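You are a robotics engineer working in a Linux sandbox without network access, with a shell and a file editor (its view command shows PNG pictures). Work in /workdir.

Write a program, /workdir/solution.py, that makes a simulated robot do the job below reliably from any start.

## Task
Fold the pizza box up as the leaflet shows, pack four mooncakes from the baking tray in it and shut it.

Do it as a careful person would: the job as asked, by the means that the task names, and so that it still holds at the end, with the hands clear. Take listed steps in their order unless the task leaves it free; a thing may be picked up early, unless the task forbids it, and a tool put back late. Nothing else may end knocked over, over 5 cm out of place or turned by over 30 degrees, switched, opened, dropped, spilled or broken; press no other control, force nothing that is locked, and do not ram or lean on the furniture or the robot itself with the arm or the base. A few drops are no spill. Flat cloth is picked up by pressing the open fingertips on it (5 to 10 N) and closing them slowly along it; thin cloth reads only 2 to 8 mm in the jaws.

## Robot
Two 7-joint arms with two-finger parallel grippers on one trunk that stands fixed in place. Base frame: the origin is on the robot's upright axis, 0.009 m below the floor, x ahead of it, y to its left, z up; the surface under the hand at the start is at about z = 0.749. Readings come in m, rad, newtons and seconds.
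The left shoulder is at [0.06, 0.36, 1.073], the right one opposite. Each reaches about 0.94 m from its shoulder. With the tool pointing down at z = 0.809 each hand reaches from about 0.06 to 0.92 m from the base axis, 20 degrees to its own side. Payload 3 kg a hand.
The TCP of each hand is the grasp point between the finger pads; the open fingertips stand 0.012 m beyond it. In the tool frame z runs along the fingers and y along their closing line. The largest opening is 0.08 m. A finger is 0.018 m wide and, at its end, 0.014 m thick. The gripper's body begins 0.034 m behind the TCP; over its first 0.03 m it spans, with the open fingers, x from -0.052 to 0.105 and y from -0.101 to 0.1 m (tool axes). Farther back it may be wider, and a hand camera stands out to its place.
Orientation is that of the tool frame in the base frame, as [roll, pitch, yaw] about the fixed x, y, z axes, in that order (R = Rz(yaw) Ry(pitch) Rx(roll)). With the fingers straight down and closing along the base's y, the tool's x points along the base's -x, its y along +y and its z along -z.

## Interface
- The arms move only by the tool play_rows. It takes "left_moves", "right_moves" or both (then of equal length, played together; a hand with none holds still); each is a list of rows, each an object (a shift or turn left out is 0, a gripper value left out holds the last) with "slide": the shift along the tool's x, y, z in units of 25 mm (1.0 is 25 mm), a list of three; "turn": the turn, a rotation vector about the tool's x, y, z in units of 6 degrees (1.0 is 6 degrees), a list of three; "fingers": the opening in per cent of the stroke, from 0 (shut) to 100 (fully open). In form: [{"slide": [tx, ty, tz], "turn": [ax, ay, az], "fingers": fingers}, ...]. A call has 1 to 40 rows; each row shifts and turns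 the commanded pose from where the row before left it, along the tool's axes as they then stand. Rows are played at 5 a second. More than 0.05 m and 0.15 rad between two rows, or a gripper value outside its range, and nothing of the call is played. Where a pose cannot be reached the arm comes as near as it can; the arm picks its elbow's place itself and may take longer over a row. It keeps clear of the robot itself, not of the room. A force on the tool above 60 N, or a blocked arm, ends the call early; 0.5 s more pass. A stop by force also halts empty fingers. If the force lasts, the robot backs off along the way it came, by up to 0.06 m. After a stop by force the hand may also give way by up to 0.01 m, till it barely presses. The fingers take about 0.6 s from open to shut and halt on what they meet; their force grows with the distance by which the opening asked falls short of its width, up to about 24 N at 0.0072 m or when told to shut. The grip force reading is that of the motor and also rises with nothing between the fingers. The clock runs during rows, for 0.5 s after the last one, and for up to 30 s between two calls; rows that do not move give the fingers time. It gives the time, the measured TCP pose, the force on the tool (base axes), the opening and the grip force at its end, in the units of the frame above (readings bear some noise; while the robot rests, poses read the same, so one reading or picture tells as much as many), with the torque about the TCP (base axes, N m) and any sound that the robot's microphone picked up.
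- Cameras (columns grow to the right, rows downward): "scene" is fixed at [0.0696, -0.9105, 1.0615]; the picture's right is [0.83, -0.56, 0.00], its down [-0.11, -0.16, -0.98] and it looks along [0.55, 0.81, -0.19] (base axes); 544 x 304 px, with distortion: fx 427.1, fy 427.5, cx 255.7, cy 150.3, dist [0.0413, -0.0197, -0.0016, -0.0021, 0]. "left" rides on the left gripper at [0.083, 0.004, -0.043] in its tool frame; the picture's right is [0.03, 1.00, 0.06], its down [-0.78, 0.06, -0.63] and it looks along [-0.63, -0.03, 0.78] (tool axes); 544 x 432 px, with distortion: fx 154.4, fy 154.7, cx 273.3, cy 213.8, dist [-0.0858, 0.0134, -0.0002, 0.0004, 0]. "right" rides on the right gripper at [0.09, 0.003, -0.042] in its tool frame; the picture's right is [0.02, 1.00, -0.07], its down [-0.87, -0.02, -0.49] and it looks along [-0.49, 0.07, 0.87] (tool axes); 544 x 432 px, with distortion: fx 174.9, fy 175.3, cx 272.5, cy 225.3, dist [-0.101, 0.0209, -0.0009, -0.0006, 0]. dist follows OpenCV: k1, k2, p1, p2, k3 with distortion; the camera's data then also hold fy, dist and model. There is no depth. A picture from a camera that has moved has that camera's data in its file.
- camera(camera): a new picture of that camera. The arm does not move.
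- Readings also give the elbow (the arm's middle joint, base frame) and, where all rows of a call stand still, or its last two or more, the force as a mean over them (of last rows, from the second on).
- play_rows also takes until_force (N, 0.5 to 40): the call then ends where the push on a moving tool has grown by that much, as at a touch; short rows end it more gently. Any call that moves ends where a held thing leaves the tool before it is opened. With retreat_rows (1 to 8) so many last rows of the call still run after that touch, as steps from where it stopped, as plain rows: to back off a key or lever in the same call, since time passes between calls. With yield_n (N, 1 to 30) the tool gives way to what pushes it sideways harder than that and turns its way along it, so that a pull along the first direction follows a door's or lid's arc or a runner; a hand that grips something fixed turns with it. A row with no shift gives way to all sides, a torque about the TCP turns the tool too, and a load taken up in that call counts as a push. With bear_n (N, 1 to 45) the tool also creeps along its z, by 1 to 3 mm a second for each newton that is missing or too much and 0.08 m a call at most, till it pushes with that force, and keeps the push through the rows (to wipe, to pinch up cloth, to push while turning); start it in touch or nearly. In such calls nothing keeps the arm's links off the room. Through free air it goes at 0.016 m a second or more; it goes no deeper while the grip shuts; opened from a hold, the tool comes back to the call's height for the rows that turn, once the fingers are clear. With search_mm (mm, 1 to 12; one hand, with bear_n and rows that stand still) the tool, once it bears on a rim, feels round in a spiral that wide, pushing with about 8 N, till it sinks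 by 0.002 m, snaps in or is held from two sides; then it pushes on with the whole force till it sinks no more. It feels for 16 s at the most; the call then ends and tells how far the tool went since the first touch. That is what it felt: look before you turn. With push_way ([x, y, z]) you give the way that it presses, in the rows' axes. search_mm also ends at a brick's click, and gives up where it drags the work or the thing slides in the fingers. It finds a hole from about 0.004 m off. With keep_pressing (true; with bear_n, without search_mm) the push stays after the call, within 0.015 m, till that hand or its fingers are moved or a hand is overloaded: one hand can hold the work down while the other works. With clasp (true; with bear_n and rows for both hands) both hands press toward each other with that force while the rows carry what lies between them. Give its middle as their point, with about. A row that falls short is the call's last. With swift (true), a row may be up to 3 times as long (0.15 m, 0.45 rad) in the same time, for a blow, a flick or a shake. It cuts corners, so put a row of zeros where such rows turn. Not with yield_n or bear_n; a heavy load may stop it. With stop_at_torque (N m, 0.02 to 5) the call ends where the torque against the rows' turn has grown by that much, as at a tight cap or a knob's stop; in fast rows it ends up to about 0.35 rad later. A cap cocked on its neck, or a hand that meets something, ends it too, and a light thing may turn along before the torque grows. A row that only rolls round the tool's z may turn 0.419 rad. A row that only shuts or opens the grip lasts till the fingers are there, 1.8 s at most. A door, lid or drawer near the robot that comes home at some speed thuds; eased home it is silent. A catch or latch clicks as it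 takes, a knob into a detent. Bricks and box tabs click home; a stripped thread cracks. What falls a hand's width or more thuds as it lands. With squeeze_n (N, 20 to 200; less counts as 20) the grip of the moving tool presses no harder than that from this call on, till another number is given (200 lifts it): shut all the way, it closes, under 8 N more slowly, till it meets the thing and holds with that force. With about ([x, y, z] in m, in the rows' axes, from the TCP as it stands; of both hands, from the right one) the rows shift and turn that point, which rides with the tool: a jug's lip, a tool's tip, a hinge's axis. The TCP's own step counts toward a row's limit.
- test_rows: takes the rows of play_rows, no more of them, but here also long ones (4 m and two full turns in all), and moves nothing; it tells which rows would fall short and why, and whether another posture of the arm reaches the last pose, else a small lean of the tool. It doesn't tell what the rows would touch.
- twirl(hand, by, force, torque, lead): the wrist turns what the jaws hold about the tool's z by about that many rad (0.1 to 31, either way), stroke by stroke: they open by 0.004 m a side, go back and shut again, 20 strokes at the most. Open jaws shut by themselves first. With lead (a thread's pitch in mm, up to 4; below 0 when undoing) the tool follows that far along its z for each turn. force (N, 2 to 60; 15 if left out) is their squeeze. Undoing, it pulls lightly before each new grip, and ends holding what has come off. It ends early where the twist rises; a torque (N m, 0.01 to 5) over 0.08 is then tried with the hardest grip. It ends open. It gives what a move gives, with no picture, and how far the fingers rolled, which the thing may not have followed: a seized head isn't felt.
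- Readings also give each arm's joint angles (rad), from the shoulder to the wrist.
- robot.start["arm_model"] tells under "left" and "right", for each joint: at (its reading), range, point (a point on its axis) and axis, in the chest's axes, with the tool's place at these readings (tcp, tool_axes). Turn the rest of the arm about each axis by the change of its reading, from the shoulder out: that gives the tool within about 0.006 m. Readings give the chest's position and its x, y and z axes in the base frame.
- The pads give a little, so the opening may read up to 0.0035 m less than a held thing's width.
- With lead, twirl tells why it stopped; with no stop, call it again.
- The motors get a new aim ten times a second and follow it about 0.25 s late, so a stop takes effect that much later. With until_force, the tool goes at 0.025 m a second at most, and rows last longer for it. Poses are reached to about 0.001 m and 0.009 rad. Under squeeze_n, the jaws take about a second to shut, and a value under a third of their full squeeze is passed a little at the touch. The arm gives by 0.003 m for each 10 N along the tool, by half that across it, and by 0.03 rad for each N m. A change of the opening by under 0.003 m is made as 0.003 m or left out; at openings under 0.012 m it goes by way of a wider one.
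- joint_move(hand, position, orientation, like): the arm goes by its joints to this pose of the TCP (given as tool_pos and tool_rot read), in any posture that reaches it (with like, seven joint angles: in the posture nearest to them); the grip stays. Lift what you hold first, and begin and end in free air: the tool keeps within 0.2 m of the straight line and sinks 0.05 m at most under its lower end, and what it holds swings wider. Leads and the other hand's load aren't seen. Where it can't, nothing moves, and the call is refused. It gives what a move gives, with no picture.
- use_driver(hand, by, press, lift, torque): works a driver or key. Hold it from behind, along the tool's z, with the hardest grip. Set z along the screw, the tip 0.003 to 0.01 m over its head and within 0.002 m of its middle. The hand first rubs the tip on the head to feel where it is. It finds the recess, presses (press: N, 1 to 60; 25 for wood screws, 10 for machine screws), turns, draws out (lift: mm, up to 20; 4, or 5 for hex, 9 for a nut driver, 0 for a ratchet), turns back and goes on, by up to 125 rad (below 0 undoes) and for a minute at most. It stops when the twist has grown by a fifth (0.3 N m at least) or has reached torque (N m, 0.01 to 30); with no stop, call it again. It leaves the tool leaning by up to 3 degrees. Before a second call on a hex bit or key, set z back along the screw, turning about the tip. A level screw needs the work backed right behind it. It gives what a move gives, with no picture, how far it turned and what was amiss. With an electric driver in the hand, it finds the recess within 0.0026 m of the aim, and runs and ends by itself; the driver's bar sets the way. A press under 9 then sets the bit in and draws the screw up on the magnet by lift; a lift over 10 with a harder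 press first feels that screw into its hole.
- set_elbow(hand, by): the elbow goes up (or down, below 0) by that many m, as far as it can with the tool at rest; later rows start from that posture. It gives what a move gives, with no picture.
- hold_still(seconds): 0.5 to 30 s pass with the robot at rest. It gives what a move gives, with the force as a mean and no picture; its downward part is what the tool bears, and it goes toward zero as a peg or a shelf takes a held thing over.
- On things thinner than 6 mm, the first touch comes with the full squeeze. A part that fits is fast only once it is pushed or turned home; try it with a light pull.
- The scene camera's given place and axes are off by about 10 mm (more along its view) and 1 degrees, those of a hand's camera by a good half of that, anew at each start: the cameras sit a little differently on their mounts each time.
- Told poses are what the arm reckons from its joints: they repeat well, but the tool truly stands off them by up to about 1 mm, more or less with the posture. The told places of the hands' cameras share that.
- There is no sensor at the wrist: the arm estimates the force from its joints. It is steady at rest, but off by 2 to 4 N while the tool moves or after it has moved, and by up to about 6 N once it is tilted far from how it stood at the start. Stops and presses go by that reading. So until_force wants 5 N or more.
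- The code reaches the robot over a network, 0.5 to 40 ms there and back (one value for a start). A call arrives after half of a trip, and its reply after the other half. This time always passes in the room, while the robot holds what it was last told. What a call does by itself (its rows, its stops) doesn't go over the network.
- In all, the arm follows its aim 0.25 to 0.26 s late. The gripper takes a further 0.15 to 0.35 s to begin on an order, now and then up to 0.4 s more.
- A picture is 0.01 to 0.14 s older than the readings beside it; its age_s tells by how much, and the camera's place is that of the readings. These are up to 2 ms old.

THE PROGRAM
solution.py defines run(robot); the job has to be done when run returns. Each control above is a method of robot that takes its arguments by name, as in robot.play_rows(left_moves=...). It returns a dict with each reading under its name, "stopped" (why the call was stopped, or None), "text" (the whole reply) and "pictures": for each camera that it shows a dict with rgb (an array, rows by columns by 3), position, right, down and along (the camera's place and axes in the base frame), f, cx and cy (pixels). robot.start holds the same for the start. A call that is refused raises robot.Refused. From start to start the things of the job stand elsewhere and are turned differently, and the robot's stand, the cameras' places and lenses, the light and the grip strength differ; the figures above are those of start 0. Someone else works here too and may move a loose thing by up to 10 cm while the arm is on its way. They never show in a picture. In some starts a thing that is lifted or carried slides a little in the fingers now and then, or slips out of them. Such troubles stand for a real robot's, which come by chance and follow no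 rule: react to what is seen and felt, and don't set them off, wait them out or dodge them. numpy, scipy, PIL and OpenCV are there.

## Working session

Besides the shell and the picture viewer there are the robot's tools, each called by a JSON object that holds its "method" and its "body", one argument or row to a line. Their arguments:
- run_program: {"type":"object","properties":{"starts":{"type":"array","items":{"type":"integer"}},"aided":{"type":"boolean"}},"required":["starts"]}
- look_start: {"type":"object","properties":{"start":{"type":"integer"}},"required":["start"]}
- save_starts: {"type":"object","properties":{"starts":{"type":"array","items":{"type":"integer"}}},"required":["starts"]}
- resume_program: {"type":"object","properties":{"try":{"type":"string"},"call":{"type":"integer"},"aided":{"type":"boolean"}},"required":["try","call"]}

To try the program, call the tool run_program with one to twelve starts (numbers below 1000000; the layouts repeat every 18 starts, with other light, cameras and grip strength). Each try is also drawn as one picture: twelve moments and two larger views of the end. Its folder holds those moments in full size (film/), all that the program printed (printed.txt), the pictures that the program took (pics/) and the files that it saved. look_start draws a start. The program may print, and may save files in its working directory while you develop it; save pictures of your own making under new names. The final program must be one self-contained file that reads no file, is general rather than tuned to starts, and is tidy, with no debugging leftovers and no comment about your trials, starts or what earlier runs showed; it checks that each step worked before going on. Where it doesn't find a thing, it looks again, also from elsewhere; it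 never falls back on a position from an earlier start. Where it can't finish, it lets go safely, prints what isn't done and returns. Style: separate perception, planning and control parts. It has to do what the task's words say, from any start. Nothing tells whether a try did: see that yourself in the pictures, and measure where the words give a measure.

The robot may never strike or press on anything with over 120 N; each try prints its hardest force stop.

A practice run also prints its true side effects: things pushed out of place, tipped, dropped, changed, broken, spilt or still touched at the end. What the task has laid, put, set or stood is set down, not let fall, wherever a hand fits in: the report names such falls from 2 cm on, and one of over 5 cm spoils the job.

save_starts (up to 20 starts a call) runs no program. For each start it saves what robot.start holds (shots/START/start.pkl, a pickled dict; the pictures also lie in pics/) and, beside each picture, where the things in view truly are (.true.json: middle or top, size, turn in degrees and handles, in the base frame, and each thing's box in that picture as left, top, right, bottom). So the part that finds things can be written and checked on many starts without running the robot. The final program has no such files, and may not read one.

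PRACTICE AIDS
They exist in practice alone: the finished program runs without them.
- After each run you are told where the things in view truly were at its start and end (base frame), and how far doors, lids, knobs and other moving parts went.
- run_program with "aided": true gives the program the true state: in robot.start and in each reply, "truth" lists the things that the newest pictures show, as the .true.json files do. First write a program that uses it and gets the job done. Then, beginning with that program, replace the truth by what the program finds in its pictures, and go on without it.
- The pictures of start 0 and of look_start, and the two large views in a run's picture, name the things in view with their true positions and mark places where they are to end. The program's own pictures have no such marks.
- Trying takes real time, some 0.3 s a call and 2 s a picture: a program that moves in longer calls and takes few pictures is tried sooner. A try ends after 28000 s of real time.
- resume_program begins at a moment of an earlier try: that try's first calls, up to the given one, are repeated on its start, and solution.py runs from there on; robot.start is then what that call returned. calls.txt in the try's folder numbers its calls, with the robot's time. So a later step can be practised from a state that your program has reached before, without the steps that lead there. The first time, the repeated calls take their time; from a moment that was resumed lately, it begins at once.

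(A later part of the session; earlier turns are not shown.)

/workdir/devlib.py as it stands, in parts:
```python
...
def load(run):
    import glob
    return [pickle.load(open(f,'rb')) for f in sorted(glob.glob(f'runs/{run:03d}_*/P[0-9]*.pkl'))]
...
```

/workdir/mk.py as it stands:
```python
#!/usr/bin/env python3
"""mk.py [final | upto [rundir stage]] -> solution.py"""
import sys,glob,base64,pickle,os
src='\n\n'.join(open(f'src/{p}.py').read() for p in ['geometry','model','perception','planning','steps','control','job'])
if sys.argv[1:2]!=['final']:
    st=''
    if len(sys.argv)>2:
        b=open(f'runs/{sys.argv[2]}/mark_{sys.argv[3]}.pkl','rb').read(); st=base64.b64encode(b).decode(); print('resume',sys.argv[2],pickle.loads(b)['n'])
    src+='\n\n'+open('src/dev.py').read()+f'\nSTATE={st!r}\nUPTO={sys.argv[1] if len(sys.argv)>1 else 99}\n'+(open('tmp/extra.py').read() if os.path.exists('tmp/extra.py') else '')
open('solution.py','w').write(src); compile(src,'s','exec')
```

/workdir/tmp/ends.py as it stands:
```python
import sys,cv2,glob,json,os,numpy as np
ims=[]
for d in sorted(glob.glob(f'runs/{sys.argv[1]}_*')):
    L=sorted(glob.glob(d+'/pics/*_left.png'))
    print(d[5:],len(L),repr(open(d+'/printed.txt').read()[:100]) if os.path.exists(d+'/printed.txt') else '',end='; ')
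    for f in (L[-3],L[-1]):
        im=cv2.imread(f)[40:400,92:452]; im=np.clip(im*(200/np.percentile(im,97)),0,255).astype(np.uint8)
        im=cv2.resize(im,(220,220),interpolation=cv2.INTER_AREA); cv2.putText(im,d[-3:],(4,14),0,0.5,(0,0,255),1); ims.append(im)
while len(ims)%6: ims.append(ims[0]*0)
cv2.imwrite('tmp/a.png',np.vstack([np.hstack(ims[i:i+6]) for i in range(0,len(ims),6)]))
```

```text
truly, at the start (base frame, m): pizza box middle [0.459, -0.28, 0.74], turned 167.0 degrees; mooncake middle [0.383, 0.006, 0.754], turned 45.0 degrees; pizza box inside top [0.458, -0.281, 0.742], turned 167.0 degrees; mooncake middle [0.483, 0.022, 0.754], turned -43.0 degrees; mooncake middle [0.364, 0.099, 0.754], turned 12.0 degrees; mooncake middle [0.438, 0.097, 0.754], turned 51.0 degrees; baking tray middle [0.426, 0.062, 0.745], turned 100.0 degrees; pizza box back wall middle [0.433, -0.387, 0.74], turned to -0.0 degrees (shut 90.0, open 0.0); pizza box left side middle [0.562, -0.304, 0.74], turned to 0.0 degrees (shut 90.0, open 0.0); pizza box right side middle [0.356, -0.255, 0.74], turned to 0.0 degrees (shut 90.0, open 0.0); pizza box left back ear middle [0.536, -0.411, 0.74], turned to 0.0 degrees (shut 90.0, open 0.0); pizza box right back ear middle [0.331, -0.363, 0.74], turned to 0.0 degrees (shut 90.0, open 0.0); pizza box front wall middle [0.484, -0.172, 0.74], turned to -0.0 degrees (shut 90.0, open 0.0); pizza box wall top middle [0.49, -0.145, 0.74], turned to -0.0 degrees (shut 90.0, open 0.0); pizza box lid middle [0.409, -0.49, 0.74], turned to 0.0 degrees (shut 90.0, open 0.0); pizza box left front ear middle [0.587, -0.194, 0.74], turned to -0.0 degrees (shut 90.0, open 0.0)
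truly, at the end (base frame, m): pizza box wall top middle [0.55, -0.118, 0.788], turned to 88.8 degrees (shut 90.0, open 0.0); pizza box lid middle [0.53, -0.206, 0.785], turned to 94.5 degrees (shut 90.0, open 0.0); pizza box right lid wing middle [0.457, -0.187, 0.767], turned to 94.2 degrees (shut 90.0, open 0.0); pizza box inner wall middle [0.549, -0.122, 0.765], turned to 90.3 degrees (shut 90.0, open 0.0); pizza box right side middle [0.452, -0.181, 0.764], turned to 90.7 degrees (shut 90.0, open 0.0); pizza box lid flap middle [0.548, -0.126, 0.763], turned to 85.2 degrees (shut 90.0, open 0.0); pizza box front wall middle [0.551, -0.115, 0.764], turned to 89.4 degrees (shut 90.0, open 0.0); pizza box back wall middle [0.511, -0.285, 0.764], turned to 87.5 degrees (shut 90.0, open 0.0); pizza box left side middle [0.611, -0.218, 0.764], turned to 89.5 degrees (shut 90.0, open 0.0); baking tray middle [0.426, 0.062, 0.745], turned 100.0 degrees; box leaflet middle [0.832, -0.152, 0.871], turned -76.0 degrees
truly, parts that move: pizza box back wall turns from 90 (shut) to 0 (open) degrees: -0 at the start, -0.3 to 90.5 on the way, 87.5 at the end; pizza box left side turns from 90 (shut) to 0 (open) degrees: 0 at the start, 0 to 96.7 on the way, 89.5 at the end; pizza box right side turns from 90 (shut) to 0 (open) degrees: 0 at the start, 0 to 138.5 on the way, 90.7 at the end; pizza box left back ear turns from 90 (shut) to 0 (open) degrees: 0 at the start, 0 to 156.5 on the way, 89.5 at the end; pizza box right back ear turns from 90 (shut) to 0 (open) degrees: 0 at the start, -5.1 to 156.7 on the way, 89.5 at the end; pizza box front wall turns from 90 (shut) to 0 (open) degrees: -0 at the start, -0 to 90.7 on the way, 89.4 at the end; pizza box wall top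 turns from 90 (shut) to 0 (open) degrees: -0 at the start, -0 to 96.7 on the way, 88.8 at the end; pizza box lid turns from 90 (shut) to 0 (open) degrees: 0 at the start, -5 to 94.5 on the way, 94.5 at the end

start 322: the program ran to its end; ended at 747 s after 444 calls; force stops 0; side effects: none; picture: runs/116_start322/film.png
truly, at the start (base frame, m): pizza box middle [0.491, -0.081, 0.75], turned 171.0 degrees; mooncake middle [0.617, 0.208, 0.764], turned 54.0 degrees; pizza box inside top [0.49, -0.083, 0.751], turned 171.0 degrees; mooncake middle [0.537, 0.237, 0.764], turned -169.0 degrees; mooncake middle [0.64, 0.281, 0.764], turned 94.0 degrees; mooncake middle [0.566, 0.328, 0.764], turned -151.0 degrees; baking tray middle [0.586, 0.26, 0.754], turned 59.0 degrees; pizza box left back ear middle [0.578, -0.206, 0.75], turned to 0.0 degrees (shut 90.0, open 0.0); pizza box left side middle [0.595, -0.098, 0.75], turned to 0.0 degrees (shut 90.0, open 0.0); pizza box left lid wing middle [0.551, -0.313, 0.75], turned to 0.0 degrees (shut 90.0, open 0.0); box leaflet middle [0.879, -0.048, 0.881], turned -89.0 degrees; pizza box back wall middle [0.474, -0.191, 0.75], turned to -0.0 degrees (shut 90.0, open 0.0); pizza box left front ear middle [0.612, 0.014, 0.75], turned to -0.0 degrees (shut 90.0, open 0.0); pizza box lid middle [0.458, -0.295, 0.75], turned to 0.0 degrees (shut 90.0, open 0.0); pizza box inner wall middle [0.516, 0.082, 0.75], turned to 0.0 degrees (shut 90.0, open 0.0); pizza box front wall middle [0.508, 0.028, 0.75], turned to -0.0 degrees (shut 90.0, open 0.0)
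truly, at the end (base frame, m): pizza box middle [0.549, -0.193, 0.75], turned -169.0 degrees; pizza box wall top middle [0.533, -0.111, 0.798], turned to 89.7 degrees (shut 90.0, open 0.0); pizza box lid middle [0.55, -0.2, 0.795], turned to 94.5 degrees (shut 90.0, open 0.0); pizza box right lid wing middle [0.476, -0.212, 0.776], turned to 93.9 degrees (shut 90.0, open 0.0); pizza box right side middle [0.469, -0.209, 0.774], turned to 90.6 degrees (shut 90.0, open 0.0); pizza box lid flap middle [0.534, -0.119, 0.773], turned to 85.2 degrees (shut 90.0, open 0.0); pizza box front wall middle [0.532, -0.108, 0.774], turned to 89.4 degrees (shut 90.0, open 0.0); pizza box back wall middle [0.566, -0.279, 0.774], turned to 87.5 degrees (shut 90.0, open 0.0); pizza box left side middle [0.629, -0.177, 0.774], turned to 89.6 degrees (shut 90.0, open 0.0); box leaflet middle [0.879, -0.048, 0.881], turned -89.0 degrees
truly, parts that move: pizza box left back ear turns from 90 (shut) to 0 (open) degrees: 0 at the start, 0 to 156.2 on the way, 89.5 at the end; pizza box left side turns from 90 (shut) to 0 (open) degrees: 0 at the start, 0 to 97.2 on the way, 89.6 at the end; pizza box left lid wing turns from 90 (shut) to 0 (open) degrees: 0 at the start, 0 to 157.9 on the way, 93.5 at the end; pizza box back wall turns from 90 (shut) to 0 (open) degrees: -0 at the start, -0.3 to 90.5 on the way, 87.5 at the end; pizza box left front ear turns from 90 (shut) to 0 (open) degrees: -0 at the start, -0 to 137.4 on the way, 89.6 at the end; pizza box lid turns from 90 (shut) to 0 (open) degrees: 0 at the start, -4.6 to 94.5 on the way, 94.5 at the end; pizza box inner wall turns from 90 (shut) to 0 (open) degrees: 0 at the start, 0 to 113.9 on the way, 89.4 at the end; pizza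 box front wall turns from 90 (shut) to 0 (open) degrees: -0 at the start, -0 to 90.7 on the way, 89.4 at the end

start 323: the program ran to its end; ended at 754 s after 436 calls; force stops 0; side effects: none; picture: runs/116_start323/film.png
truly, at the start (base frame, m): pizza box middle [0.475, -0.211, 0.733], turned 158.0 degrees; mooncake middle [0.516, 0.1, 0.747], turned 127.0 degrees; pizza box inside top [0.475, -0.212, 0.735], turned 158.0 degrees; mooncake middle [0.599, 0.137, 0.747], turned 167.0 degrees; mooncake middle [0.475, 0.16, 0.747], turned -22.0 degrees; mooncake middle [0.553, 0.19, 0.747], turned 155.0 degrees; pizza box front wall middle [0.517, -0.108, 0.733], turned to -0.0 degrees (shut 90.0, open 0.0); pizza box wall top middle [0.527, -0.082, 0.733], turned to -0.0 degrees (shut 90.0, open 0.0); pizza box right side middle [0.377, -0.171, 0.733], turned to 0.0 degrees (shut 90.0, open 0.0); pizza box left side middle [0.573, -0.25, 0.733], turned to 0.0 degrees (shut 90.0, open 0.0); pizza box right front ear middle [0.42, -0.067, 0.733], turned to -0.0 degrees (shut 90.0, open 0.0); pizza box inner wall middle [0.537, -0.057, 0.733], turned to 0.0 degrees (shut 90.0, open 0.0); pizza box left front ear middle [0.615, -0.146, 0.733], turned to -0.0 degrees (shut 90.0, open 0.0); pizza box back wall middle [0.434, -0.313, 0.733], turned to -0.0 degrees (shut 90.0, open 0.0); pizza box right back ear middle [0.336, -0.273, 0.733], turned to 0.0 degrees (shut 90.0, open 0.0); pizza box left back ear middle [0.532, -0.352, 0.733], turned to 0.0 degrees (shut 90.0, open 0.0)
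truly, at the end (base frame, m): pizza box middle [0.495, -0.223, 0.733], turned 179.0 degrees; pizza box wall top middle [0.496, -0.139, 0.782], turned to 84.7 degrees (shut 90.0, open 0.0); pizza box lid middle [0.495, -0.229, 0.779], turned to 93.4 degrees (shut 90.0, open 0.0); pizza box right lid wing middle [0.42, -0.226, 0.76], turned to 95.7 degrees (shut 90.0, open 0.0); pizza box inner wall middle [0.496, -0.143, 0.758], turned to 94.4 degrees (shut 90.0, open 0.0); pizza box right side middle [0.414, -0.222, 0.757], turned to 91.1 degrees (shut 90.0, open 0.0); pizza box lid flap middle [0.496, -0.147, 0.757], turned to 86.5 degrees (shut 90.0, open 0.0); pizza box front wall middle [0.496, -0.136, 0.757], turned to 89.4 degrees (shut 90.0, open 0.0); pizza box back wall middle [0.494, -0.31, 0.757], turned to 88.3 degrees (shut 90.0, open 0.0); pizza box left lid wing middle [0.571, -0.227, 0.76], turned to 94.4 degrees (shut 90.0, open 0.0); pizza box left side middle [0.577, -0.224, 0.757], turned to 89.4 degrees (shut 90.0, open 0.0); baking tray middle [0.529, 0.162, 0.738], turned -66.0 degrees; box leaflet middle [0.865, -0.121, 0.864], turned -88.0 degrees
truly, parts that move: pizza box front wall turns from 90 (shut) to 0 (open) degrees: -0 at the start, -0 to 90.9 on the way, 89.4 at the end; pizza box wall top turns from 90 (shut) to 0 (open) degrees: -0 at the start, -0 to 91.1 on the way, 84.7 at the end; pizza box right side turns from 90 (shut) to 0 (open) degrees: 0 at the start, 0 to 140.3 on the way, 91.1 at the end; pizza box left side turns from 90 (shut) to 0 (open) degrees: 0 at the start, 0 to 98.2 on the way, 89.4 at the end; pizza box right front ear turns from 90 (shut) to 0 (open) degrees: -0 at the start, -8.6 to 142.1 on the way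, 89.6 at the end; pizza box inner wall turns from 90 (shut) to 0 (open) degrees: 0 at the start, 0 to 121.9 on the way, 94.4 at the end; pizza box left front ear turns from 90 (shut) to 0 (open) degrees: -0 at the start, -0 to 138.3 on the way, 89.6 at the end; pizza box back wall turns from 90 (shut) to 0 (open) degrees: -0 at the start, -0.2 to 90.5 on the way, 88.3 at the end

start 324: the program ran to its end; ended at 792 s after 476 calls; force stops 0; side effects: none; picture: runs/116_start324/film.png
truly, at the start (base frame, m): pizza box middle [0.562, -0.139, 0.75], turned -159.0 degrees; mooncake middle [0.57, 0.201, 0.764], turned 138.0 degrees; pizza box inside top [0.562, -0.141, 0.752], turned -159.0 degrees; mooncake middle [0.432, 0.214, 0.764], turned 69.0 degrees; mooncake middle [0.504, 0.127, 0.764], turned -104.0 degrees; mooncake middle [0.471, 0.26, 0.764], turned -56.0 degrees; baking tray middle [0.503, 0.195, 0.755], turned 46.0 degrees; pizza box back wall middle [0.601, -0.243, 0.75], turned to -0.0 degrees (shut 90.0, open 0.0); pizza box left back ear middle [0.699, -0.205, 0.75], turned to 0.0 degrees (shut 90.0, open 0.0); pizza box left side middle [0.661, -0.102, 0.75], turned to 0.0 degrees (shut 90.0, open 0.0); pizza box right back ear middle [0.502, -0.279, 0.75], turned to 0.0 degrees (shut 90.0, open 0.0); box leaflet middle [0.809, -0.042, 0.882], turned -80.0 degrees; pizza box right side middle [0.463, -0.176, 0.75], turned to 0.0 degrees (shut 90.0, open 0.0); pizza box lid middle [0.638, -0.342, 0.75], turned to 0.0 degrees (shut 90.0, open 0.0); pizza box front wall middle [0.523, -0.035, 0.75], turned to -0.0 degrees (shut 90.0, open 0.0); pizza box left lid wing middle [0.729, -0.311, 0.75], turned to 0.0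 degrees (shut 90.0, open 0.0)
truly, at the end (base frame, m): pizza box middle [0.525, -0.203, 0.75], turned -171.0 degrees; pizza box wall top middle [0.511, -0.121, 0.799], turned to 88.8 degrees (shut 90.0, open 0.0); pizza box lid middle [0.526, -0.21, 0.797], turned to 92.6 degrees (shut 90.0, open 0.0); pizza box right lid wing middle [0.451, -0.219, 0.778], turned to 94.7 degrees (shut 90.0, open 0.0); pizza box lid flap middle [0.513, -0.129, 0.776], turned to 87.2 degrees (shut 90.0, open 0.0); pizza box right side middle [0.444, -0.216, 0.775], turned to 90.1 degrees (shut 90.0, open 0.0); pizza box inner wall middle [0.512, -0.125, 0.775], turned to 90.3 degrees (shut 90.0, open 0.0); pizza box front wall middle [0.511, -0.118, 0.775], turned to 89.4 degrees (shut 90.0, open 0.0); pizza box back wall middle [0.538, -0.29, 0.775], turned to 88.3 degrees (shut 90.0, open 0.0); pizza box left side middle [0.605, -0.19, 0.775], turned to 89.3 degrees (shut 90.0, open 0.0); box leaflet middle [0.809, -0.042, 0.882], turned -80.0 degrees; baking tray middle [0.503, 0.195, 0.755], turned 46.0 degrees
truly, parts that move: pizza box back wall turns from 90 (shut) to 0 (open) degrees: -0 at the start, -0.6 to 90.5 on the way, 88.3 at the end; pizza box left back ear turns from 90 (shut) to 0 (open) degrees: 0 at the start, 0 to 156.3 on the way, 89.4 at the end; pizza box left side turns from 90 (shut) to 0 (open) degrees: 0 at the start, 0 to 99 on the way, 89.3 at the end; pizza box right back ear turns from 90 (shut) to 0 (open) degrees: 0 at the start, -6.8 to 157.1 on the way, 89.5 at the end; pizza box right side turns from 90 (shut) to 0 (open) degrees: 0 at the start, 0 to 139.1 on the way, 90.1 at the end; pizza box lid turns from 90 (shut) to 0 (open) degrees: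 0 at the start, -6.4 to 92.6 on the way, 92.6 at the end; pizza box front wall turns from 90 (shut) to 0 (open) degrees: -0 at the start, -0 to 90.6 on the way, 89.4 at the end; pizza box left lid wing turns from 90 (shut) to 0 (open) degrees: 0 at the start, 0 to 158.3 on the way, 93.9 at the end

start 325: the program ran to its end; ended at 774 s after 455 calls; force stops 0; side effects: none; picture: runs/116_start325/film.png
truly, at the start (base frame, m): pizza box middle [0.492, -0.052, 0.736], turned -160.0 degrees; mooncake middle [0.471, 0.386, 0.75], turned -133.0 degrees; pizza box inside top [0.492, -0.053, 0.737], turned -160.0 degrees; mooncake middle [0.488, 0.298, 0.75], turned -169.0 degrees; mooncake middle [0.417, 0.323, 0.75], turned -78.0 degrees; mooncake middle [0.53, 0.36, 0.75], turned 72.0 degrees; pizza box front wall middle [0.454, 0.053, 0.736], turned to -0.0 degrees (shut 90.0, open 0.0); pizza box left side middle [0.591, -0.015, 0.736], turned to 0.0 degrees (shut 90.0, open 0.0); pizza box left front ear middle [0.552, 0.09, 0.736], turned to -0.0 degrees (shut 90.0, open 0.0); baking tray middle [0.484, 0.347, 0.741], turned -116.0 degrees; pizza box wall top middle [0.444, 0.078, 0.736], turned to -0.0 degrees (shut 90.0, open 0.0); pizza box inner wall middle [0.435, 0.104, 0.736], turned to 0.0 degrees (shut 90.0, open 0.0); pizza box right side middle [0.392, -0.088, 0.736], turned to 0.0 degrees (shut 90.0, open 0.0); pizza box right front ear middle [0.354, 0.018, 0.736], turned to -0.0 degrees (shut 90.0, open 0.0); box leaflet middle [0.793, 0.057, 0.867], turned -76.0 degrees; pizza box left back ear middle [0.628, -0.119, 0.736], turned to 0.0 degrees (shut 90.0, open 0.0)
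truly, at the end (base frame, m): pizza box middle [0.556, -0.164, 0.736], turned -168.0 degrees; pizza box wall top middle [0.539, -0.082, 0.784], turned to 88.4 degrees (shut 90.0, open 0.0); pizza box lid middle [0.557, -0.171, 0.782], turned to 94.1 degrees (shut 90.0, open 0.0); pizza box right lid wing middle [0.483, -0.184, 0.763], turned to 94.9 degrees (shut 90.0, open 0.0); pizza box right side middle [0.477, -0.181, 0.76], turned to 91.0 degrees (shut 90.0, open 0.0); pizza box lid flap middle [0.54, -0.09, 0.76], turned to 85.6 degrees (shut 90.0, open 0.0); pizza box inner wall middle [0.539, -0.086, 0.76], turned to 90.7 degrees (shut 90.0, open 0.0); pizza box front wall middle [0.538, -0.079, 0.76], turned to 89.4 degrees (shut 90.0, open 0.0); pizza box back wall middle [0.574, -0.25, 0.76], turned to 87.5 degrees (shut 90.0, open 0.0); pizza box left side middle [0.636, -0.147, 0.76], turned to 89.5 degrees (shut 90.0, open 0.0); box leaflet middle [0.793, 0.057, 0.867], turned -76.0 degrees
truly, parts that move: pizza box front wall turns from 90 (shut) to 0 (open) degrees: -0 at the start, -0 to 90.6 on the way, 89.4 at the end; pizza box left side turns from 90 (shut) to 0 (open) degrees: 0 at the start, 0 to 96.8 on the way, 89.5 at the end; pizza box left front ear turns from 90 (shut) to 0 (open) degrees: -0 at the start, -0 to 138.5 on the way, 89.6 at the end; pizza box wall top turns from 90 (shut) to 0 (open) degrees: -0 at the start, -0 to 97.5 on the way, 88.4 at the end; pizza box inner wall turns from 90 (shut) to 0 (open) degrees: 0 at the start, 0 to 110.9 on the way, 90.7 at the end; pizza box right side turns from 90 (shut) to 0 (open) degrees: 0 at the start, 0 to 139.7 on the way, 91 at the end; pizza box right front ear turns from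 90 (shut) to 0 (open) degrees: -0 at the start, -7.4 to 138.8 on the way, 89.6 at the end; pizza box left back ear turns from 90 (shut) to 0 (open) degrees: 0 at the start, 0 to 155.8 on the way, 89.4 at the end

start 326: the program ran to its end; ended at 755 s after 448 calls; force stops 0; side effects: none; picture: runs/116_start326/film.png
truly, at the start (base frame, m): pizza box middle [0.503, -0.211, 0.739], turned 164.0 degrees; mooncake middle [0.573, 0.108, 0.752], turned -115.0 degrees; pizza box inside top [0.503, -0.212, 0.74], turned 164.0 degrees; mooncake middle [0.708, 0.095, 0.752], turned -38.0 degrees; mooncake middle [0.632, 0.057, 0.752], turned -168.0 degrees; mooncake middle [0.631, 0.19, 0.752], turned 169.0 degrees; pizza box left side middle [0.605, -0.239, 0.739], turned to 0.0 degrees (shut 90.0, open 0.0); pizza box left back ear middle [0.575, -0.345, 0.739], turned to 0.0 degrees (shut 90.0, open 0.0); pizza box back wall middle [0.474, -0.317, 0.739], turned to -0.0 degrees (shut 90.0, open 0.0); box leaflet middle [0.814, -0.306, 0.87], turned -85.0 degrees; baking tray middle [0.632, 0.104, 0.743], turned -142.0 degrees; pizza box left front ear middle [0.635, -0.131, 0.739], turned to -0.0 degrees (shut 90.0, open 0.0); pizza box left lid wing middle [0.536, -0.448, 0.739], turned to 0.0 degrees (shut 90.0, open 0.0); pizza box front wall middle [0.533, -0.104, 0.739], turned to -0.0 degrees (shut 90.0, open 0.0); pizza box lid middle [0.445, -0.419, 0.739], turned to 0.0 degrees (shut 90.0, open 0.0); pizza box right side middle [0.402, -0.182, 0.739], turned to 0.0 degrees (shut 90.0, open 0.0)
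truly, at the end (base frame, m): pizza box middle [0.474, -0.242, 0.739], turned -170.0 degrees; pizza box wall top middle [0.46, -0.16, 0.787], turned to 84.5 degrees (shut 90.0, open 0.0); pizza box lid middle [0.475, -0.249, 0.786], turned to 93.2 degrees (shut 90.0, open 0.0); pizza box right lid wing middle [0.4, -0.259, 0.767], turned to 93.4 degrees (shut 90.0, open 0.0); pizza box lid flap middle [0.461, -0.168, 0.765], turned to 86.5 degrees (shut 90.0, open 0.0); pizza box right side middle [0.394, -0.256, 0.763], turned to 91.5 degrees (shut 90.0, open 0.0); pizza box inner wall middle [0.46, -0.164, 0.764], turned to 94.6 degrees (shut 90.0, open 0.0); pizza box front wall middle [0.459, -0.156, 0.763], turned to 89.4 degrees (shut 90.0, open 0.0); pizza box back wall middle [0.489, -0.328, 0.763], turned to 87.4 degrees (shut 90.0, open 0.0); pizza box left lid wing middle [0.549, -0.233, 0.767], turned to 94.1 degrees (shut 90.0, open 0.0); pizza box left side middle [0.555, -0.228, 0.763], turned to 89.3 degrees (shut 90.0, open 0.0); box leaflet middle [0.814, -0.306, 0.87], turned -85.0 degrees; baking tray middle [0.632, 0.104, 0.743], turned -142.0 degrees
truly, parts that move: pizza box left side turns from 90 (shut) to 0 (open) degrees: 0 at the start, 0 to 97 on the way, 89.3 at the end; pizza box left back ear turns from 90 (shut) to 0 (open) degrees: 0 at the start, 0 to 157.3 on the way, 89.5 at the end; pizza box back wall turns from 90 (shut) to 0 (open) degrees: -0 at the start, -0.6 to 90.5 on the way, 87.4 at the end; pizza box left front ear turns from 90 (shut) to 0 (open) degrees: -0 at the start, -0 to 137.6 on the way, 89.6 at the end; pizza box left lid wing turns from 90 (shut) to 0 (open) degrees: 0 at the start, 0 to 158.9 on the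 way, 94.1 at the end; pizza box front wall turns from 90 (shut) to 0 (open) degrees: -0 at the start, -0 to 90.9 on the way, 89.4 at the end; pizza box lid turns from 90 (shut) to 0 (open) degrees: 0 at the start, -6.5 to 93.2 on the way, 93.2 at the end; pizza box right side turns from 90 (shut) to 0 (open) degrees: 0 at the start, 0 to 139.3 on the way, 91.5 at the end

start 327: the program ran to its end; ended at 798 s after 454 calls; force stops 0; side effects: none; picture: runs/116_start327/film.png
truly, at the start (base frame, m): pizza box middle [0.547, -0.151, 0.75], turned -174.0 degrees; mooncake middle [0.572, 0.394, 0.764], turned -102.0 degrees; pizza box inside top [0.547, -0.153, 0.751], turned -174.0 degrees; mooncake middle [0.516, 0.327, 0.764], turned 44.0 degrees; mooncake middle [0.444, 0.368, 0.764], turned -19.0 degrees; mooncake middle [0.51, 0.455, 0.764], turned -117.0 degrees; baking tray middle [0.497, 0.396, 0.755], turned -41.0 degrees; pizza box right front ear middle [0.43, -0.051, 0.75], turned to -0.0 degrees (shut 90.0, open 0.0); pizza box right side middle [0.442, -0.163, 0.75], turned to 0.0 degrees (shut 90.0, open 0.0); pizza box front wall middle [0.535, -0.041, 0.75], turned to -0.0 degrees (shut 90.0, open 0.0); pizza box wall top middle [0.532, -0.014, 0.75], turned to -0.0 degrees (shut 90.0, open 0.0); pizza box inner wall middle [0.529, 0.013, 0.75], turned to 0.0 degrees (shut 90.0, open 0.0); blue tray middle [0.518, 0.705, 0.77], turned -79.0 degrees; pizza box right back ear middle [0.453, -0.272, 0.75], turned to 0.0 degrees (shut 90.0, open 0.0); pizza box left front ear middle [0.64, -0.029, 0.75], turned to -0.0 degrees (shut 90.0, open 0.0); pizza box back wall middle [0.558, -0.262, 0.75], turned to -0.0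 degrees (shut 90.0, open 0.0)
truly, at the end (base frame, m): pizza box wall top middle [0.548, -0.092, 0.798], turned to 88.2 degrees (shut 90.0, open 0.0); pizza box lid middle [0.565, -0.18, 0.796], turned to 92.4 degrees (shut 90.0, open 0.0); pizza box right lid wing middle [0.491, -0.191, 0.777], turned to 96.2 degrees (shut 90.0, open 0.0); pizza box inner wall middle [0.549, -0.096, 0.774], turned to 91.0 degrees (shut 90.0, open 0.0); pizza box lid flap middle [0.55, -0.099, 0.774], turned to 87.6 degrees (shut 90.0, open 0.0); pizza box right side middle [0.485, -0.19, 0.774], turned to 90.6 degrees (shut 90.0, open 0.0); pizza box front wall middle [0.548, -0.089, 0.774], turned to 89.4 degrees (shut 90.0, open 0.0); pizza box back wall middle [0.581, -0.259, 0.774], turned to 89.2 degrees (shut 90.0, open 0.0); pizza box left side middle [0.645, -0.158, 0.774], turned to 89.3 degrees (shut 90.0, open 0.0); box leaflet middle [0.843, -0.056, 0.881], turned -66.0 degrees
truly, parts that move: pizza box right front ear turns from 90 (shut) to 0 (open) degrees: -0 at the start, -6.7 to 142.4 on the way, 89.6 at the end; pizza box right side turns from 90 (shut) to 0 (open) degrees: 0 at the start, 0 to 139.3 on the way, 90.6 at the end; pizza box front wall turns from 90 (shut) to 0 (open) degrees: -0 at the start, -0 to 90.7 on the way, 89.4 at the end; pizza box wall top turns from 90 (shut) to 0 (open) degrees: -0 at the start, -0 to 92.1 on the way, 88.2 at the end; pizza box inner wall turns from 90 (shut) to 0 (open) degrees: 0 at the start, 0 to 109.8 on the way, 91 at the end; pizza box right back ear turns from 90 (shut) to 0 (open) degrees: 0 at the start, -6.8 to 161 on the way, 89.5 at the end; pizza box left front ear turns from 90 (shut) to 0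 (open) degrees: -0 at the start, -0 to 141.1 on the way, 89.6 at the end; pizza box back wall turns from 90 (shut) to 0 (open) degrees: -0 at the start, -0.3 to 90.5 on the way, 89.2 at the end

start 328: the program ran to its end; ended at 746 s after 435 calls; force stops 0; side effects: none; picture: runs/116_start328/film.png
truly, at the start (base frame, m): pizza box middle [0.556, -0.194, 0.734], turned 116.0 degrees; mooncake middle [0.559, 0.111, 0.748], turned -72.0 degrees; pizza box inside top [0.555, -0.195, 0.736], turned 116.0 degrees; mooncake middle [0.64, 0.153, 0.748], turned -3.0 degrees; mooncake middle [0.58, 0.169, 0.748], turned -127.0 degrees; mooncake middle [0.645, 0.086, 0.748], turned -27.0 degrees; pizza box left side middle [0.602, -0.29, 0.734], turned to -0.0 degrees (shut 90.0, open 0.0); pizza box back wall middle [0.456, -0.242, 0.734], turned to 0.0 degrees (shut 90.0, open 0.0); pizza box front wall middle [0.656, -0.146, 0.734], turned to -0.0 degrees (shut 90.0, open 0.0); pizza box right side middle [0.51, -0.099, 0.734], turned to 0.0 degrees (shut 90.0, open 0.0); pizza box left back ear middle [0.502, -0.337, 0.734], turned to 0.0 degrees (shut 90.0, open 0.0); pizza box left front ear middle [0.703, -0.241, 0.734], turned to -0.0 degrees (shut 90.0, open 0.0); pizza box wall top middle [0.681, -0.135, 0.734], turned to 0.0 degrees (shut 90.0, open 0.0); pizza box right back ear middle [0.411, -0.147, 0.734], turned to 0.0 degrees (shut 90.0, open 0.0); pizza box right front ear middle [0.612, -0.05, 0.734], turned to 0.0 degrees (shut 90.0, open 0.0); pizza box inner wall middle [0.705, -0.123, 0.734], turned to 0.0 degrees (shut 90.0, open 0.0)
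truly, at the end (base frame, m): pizza box middle [0.494, -0.225, 0.734], turned -175.0 degrees; pizza box wall top middle [0.486, -0.142, 0.782], turned to 89.3 degrees (shut 90.0, open 0.0); pizza box lid middle [0.494, -0.232, 0.78], turned to 94.1 degrees (shut 90.0, open 0.0); pizza box right lid wing middle [0.419, -0.236, 0.761], turned to 94.4 degrees (shut 90.0, open 0.0); pizza box right side middle [0.413, -0.232, 0.759], turned to 90.5 degrees (shut 90.0, open 0.0); pizza box lid flap middle [0.487, -0.15, 0.758], turned to 85.6 degrees (shut 90.0, open 0.0); pizza box front wall middle [0.486, -0.138, 0.759], turned to 89.4 degrees (shut 90.0, open 0.0); pizza box back wall middle [0.502, -0.312, 0.759], turned to 87.5 degrees (shut 90.0, open 0.0); pizza box left side middle [0.575, -0.217, 0.759], turned to 89.5 degrees (shut 90.0, open 0.0); box leaflet middle [0.837, -0.278, 0.866], turned -100.0 degrees; baking tray middle [0.611, 0.132, 0.739], turned -15.0 degrees
truly, parts that move: pizza box left side turns from 90 (shut) to 0 (open) degrees: -0 at the start, -0 to 98.5 on the way, 89.5 at the end; pizza box back wall turns from 90 (shut) to 0 (open) degrees: 0 at the start, -0.3 to 90.5 on the way, 87.5 at the end; pizza box front wall turns from 90 (shut) to 0 (open) degrees: -0 at the start, -0 to 90.7 on the way, 89.4 at the end; pizza box right side turns from 90 (shut) to 0 (open) degrees: 0 at the start, 0 to 139.8 on the way, 90.5 at the end; pizza box left back ear turns from 90 (shut) to 0 (open) degrees: 0 at the start, 0 to 157.1 on the way, 89.5 at the end; pizza box left front ear turns from 90 (shut) to 0 (open) degrees: -0 at the start, -0 to 139.6 on the way, 89.6 at the end; pizza box wall top turns from 90 (shut) to 0 (open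) degrees: 0 at the start, 0 to 97.1 on the way, 89.3 at the end; pizza box right back ear turns from 90 (shut) to 0 (open) degrees: 0 at the start, -7.8 to 157.1 on the way, 89.5 at the end

start 329: the program ran to its end; ended at 754 s after 441 calls; force stops 0; side effects: none; picture: runs/116_start329/film.png
truly, at the start (base frame, m): pizza box middle [0.557, 0.0, 0.749], turned -179.0 degrees; mooncake middle [0.578, 0.317, 0.763], turned -34.0 degrees; pizza box inside top [0.557, -0.001, 0.75], turned -179.0 degrees; mooncake middle [0.552, 0.43, 0.763], turned 82.0 degrees; mooncake middle [0.515, 0.331, 0.763], turned -74.0 degrees; mooncake middle [0.651, 0.358, 0.763], turned 170.0 degrees; baking tray middle [0.579, 0.363, 0.753], turned -120.0 degrees; pizza box left side middle [0.662, 0.003, 0.749], turned to 0.0 degrees (shut 90.0, open 0.0); pizza box front wall middle [0.554, 0.111, 0.749], turned to -0.0 degrees (shut 90.0, open 0.0); pizza box left front ear middle [0.66, 0.115, 0.749], turned to -0.0 degrees (shut 90.0, open 0.0); pizza box wall top middle [0.554, 0.139, 0.749], turned to -0.0 degrees (shut 90.0, open 0.0); pizza box back wall middle [0.559, -0.11, 0.749], turned to -0.0 degrees (shut 90.0, open 0.0); pizza box right side middle [0.451, -0.002, 0.749], turned to 0.0 degrees (shut 90.0, open 0.0); pizza box left back ear middle [0.664, -0.108, 0.749], turned to 0.0 degrees (shut 90.0, open 0.0); pizza box inner wall middle [0.553, 0.165, 0.749], turned to 0.0 degrees (shut 90.0, open 0.0); pizza box right front ear middle [0.449, 0.111, 0.749], turned to -0.0 degrees (shut 90.0, open 0.0)
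truly, at the end (base frame, m): pizza box middle [0.588, -0.145, 0.749], turned -171.0 degrees; pizza box wall top middle [0.576, -0.063, 0.797], turned to 90.0 degrees (shut 90.0, open 0.0); pizza box lid middle [0.589, -0.152, 0.794], turned to 94.4 degrees (shut 90.0, open 0.0); pizza box right lid wing middle [0.514, -0.161, 0.775], turned to 93.7 degrees (shut 90.0, open 0.0); pizza box right side middle [0.508, -0.158, 0.773], turned to 90.9 degrees (shut 90.0, open 0.0); pizza box inner wall middle [0.576, -0.067, 0.773], turned to 89.2 degrees (shut 90.0, open 0.0); pizza box lid flap middle [0.577, -0.071, 0.772], turned to 85.3 degrees (shut 90.0, open 0.0); pizza box front wall middle [0.575, -0.059, 0.773], turned to 89.4 degrees (shut 90.0, open 0.0); pizza box back wall middle [0.601, -0.232, 0.773], turned to 87.5 degrees (shut 90.0, open 0.0); pizza box left side middle [0.669, -0.133, 0.773], turned to 89.5 degrees (shut 90.0, open 0.0)
truly, parts that move: pizza box left side turns from 90 (shut) to 0 (open) degrees: 0 at the start, 0 to 98.9 on the way, 89.5 at the end; pizza box front wall turns from 90 (shut) to 0 (open) degrees: -0 at the start, -0 to 90.8 on the way, 89.4 at the end; pizza box left front ear turns from 90 (shut) to 0 (open) degrees: -0 at the start, -0 to 136.7 on the way, 89.6 at the end; pizza box wall top turns from 90 (shut) to 0 (open) degrees: -0 at the start, -0 to 96.2 on the way, 90 at the end; pizza box back wall turns from 90 (shut) to 0 (open) degrees: -0 at the start, -0.2 to 90.5 on the way, 87.5 at the end; pizza box right side turns from 90 (shut) to 0 (open) degrees: 0 at the start, 0 to 138 on the way, 90.9 at the end; pizza box left back ear turns from 90 (shut) to 0 (open) degrees: 0 at the start, 0 to 155.9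 on the way, 89.5 at the end; pizza box inner wall turns from 90 (shut) to 0 (open) degrees: 0 at the start, 0 to 108.1 on the way, 89.2 at the end
```

```bash
cd /workdir && python3 tmp/ends.py 116; echo; grep -n "^import\|^from" solution.py; grep -n -i "truth\|open(\|pickle\|trial\|earlier run\|start [0-9]\|TODO\|debug" solution.py; grep -n "#" solution.py | grep -v "# ----" | cut -c1-110; head -5 solution.py
```

```text
116_start318 36 ''; 116_start319 37 ''; 116_start320 36 ''; 116_start321 38 ''; 116_start322 38 ''; 116_start323 36 ''; 116_start324 40 ''; 116_start325 36 ''; 116_start326 36 ''; 116_start327 36 ''; 116_start328 36 ''; 116_start329 36 ''; 
1:import contextlib
2:import itertools
3:import re
5:import cv2
6:import numpy as np
7:from scipy import ndimage
8:from scipy.spatial.transform import Rotation
513:        trial = settle(values)
514:        return np.concatenate([[0.0]] + [((view.project(trial.carry(panels, points)) - seen) * normals).sum(axis=1)
548:        trials = middle + width * chance.normal(size=(160, len(spread)))
549:        best = trials[np.argsort(cover_scores(views, box, [dict(zip(spread, trial)) for trial in trials]))[-20:]]
868:            trial = Rehearsal(kinematics, scene, route[0], work.box, work.last, work.opening)
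869:            cost += trial.cost(Rehearsal.carry, route)
871:            trial = Rehearsal(kinematics, scene, frames_at(places, z), work.box)
872:        return places[(cost + sum(trial.cost(*step) for step in steps)).argmin()]
971:        trial = Rehearsal(kinematics, scene, frames_at(start + 0 * bends, z), box)
972:        cost = (trial.cost(slide_blank, side, bearings, route) + 0.6 * np.sqrt(1.0 - parts)
11:# Geometry.  Lengths are in mm, angles in degrees, poses are 4 x 4 matrices.
105:# The box.  Its frame lies on the table under the middle of its floor, with
106:# x toward the lid and y away from the robot.
155:# Two opposite notches in the blank's outline, each as a point on and the outward normal of its two edges.
216:# The other things on the table
220:# For each row of drawings: how far up the sheet it runs, its warmth, and the drawings' middles and half w
254:# Perception
555:# Planning: the arms, and where on the table a step has room
893:# Planning: the steps of the leaflet
1412:# Control
1822:# The job
import contextlib
import itertools
import re

import cv2
```

View /workdir/tmp/a.png

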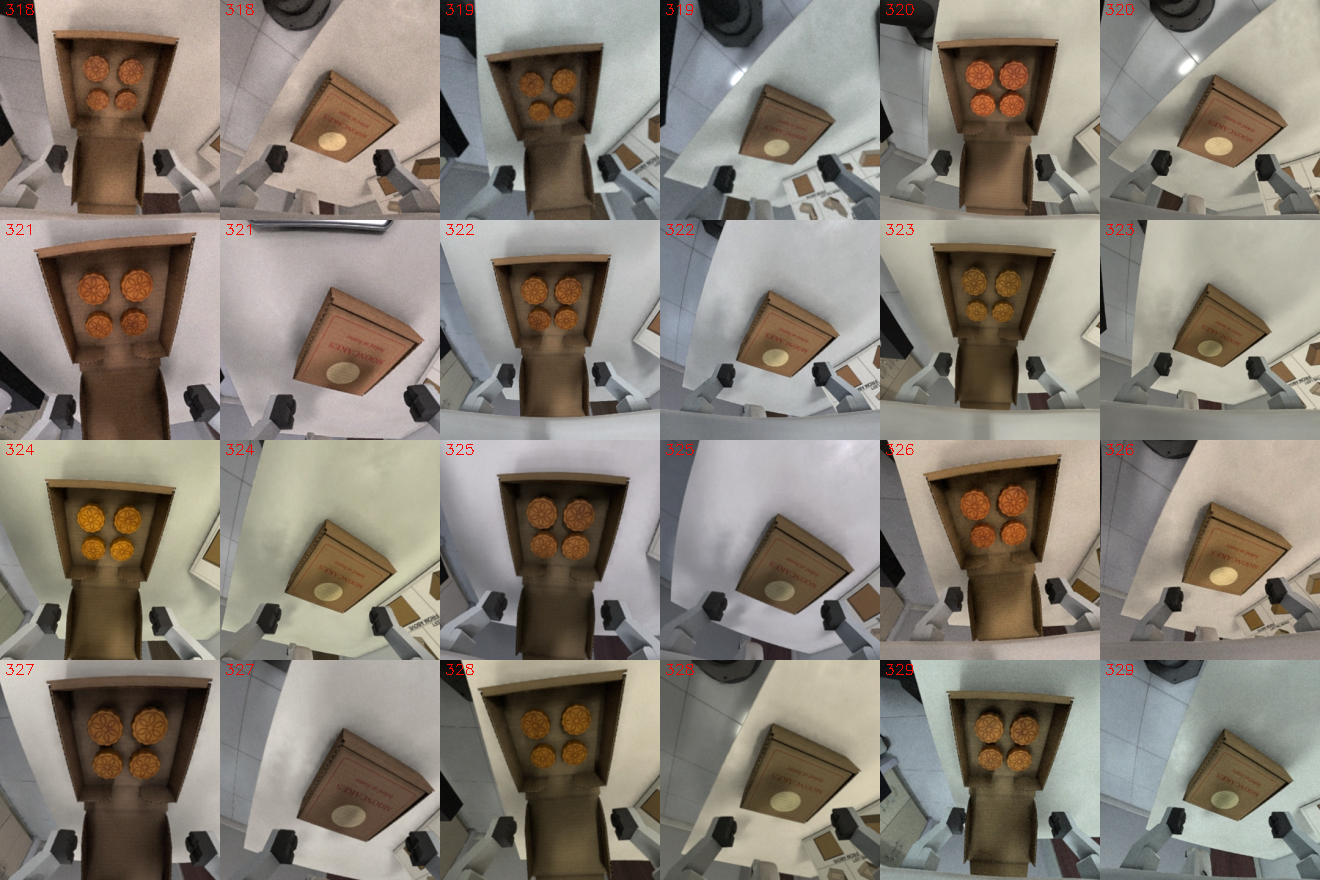

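```bash
cd /workdir && cat > tmp/q.py <<'E'
import glob,json,cv2,numpy as np
ims=[]
for d in sorted(glob.glob('runs/11[56]_*')):
    L=sorted(glob.glob(d+'/pics/*_left.json')); J=[json.load(open(f)) for f in L]
    z=np.array([(j.get('position') or j['camera']['position'])[2] for j in J])*1000; z=z-z[-3]+150
    if len(L)>36 or d.endswith('329'): print(d[-3:],' '.join('%s:%.0f'%(f[-13:-10],h) if d.endswith('324') else '%.0f'%h for f,h in list(zip(L,z))[8:]))
E
python3 tmp/q.py; ./mk.py final; diff -rq src old/src_115 && echo same
```

```text
316 110 129 189 115 67 56 69 128 150 172 97 100 50 49 150 172 49 49 149 172 49 49 150 172 50 48 150 158 150
319 110 130 190 116 67 58 71 131 150 171 96 99 50 50 150 171 49 49 150 172 49 49 150 171 50 50 150 160 150
321 110 130 190 115 67 57 73 151 172 96 100 50 50 151 172 50 172 50 50 150 172 50 50 150 172 50 49 150 156 151
322 110 130 190 114 65 56 71 150 172 97 100 50 49 151 172 49 50 150 172 49 172 49 49 150 172 49 49 150 161 150
324 073:110 090:129 096:110 112:130 118:189 161:114 168:66 174:56 193:70 351:150 356:172 359:97 362:100 366:49 387:49 394:150 399:172 402:50 406:172 409:48 430:48 437:150 442:172 447:50 460:49 467:150 472:172 476:49 488:49 495:150 503:157 523:150
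329 110 129 190 113 64 54 73 150 169 94 97 50 49 150 169 49 49 149 168 49 48 150 169 50 49 150 164 150
same
```

```bash
cd /workdir && sed -n '/^def lock_front/,/^def fold_back_ear/p' solution.py | grep -n "look\|verify\|for _\|if \|def " | cut -c1-110; tail -11 solution.py | head -3
```

```text
1:def lock_front(work):
3:    def astride(x, z, lean=0.0):
6:    def flatten():
8:        for _ in range(3):
9:            if work.opening[LEFT] > 12.5:
14:    def press_home():
39:    work.require(any(press_home() for _ in range(5)), "the tabs did not click home")
47:def fold_back_ear(work, side):

def run(robot):
    job = Job(robot)
```

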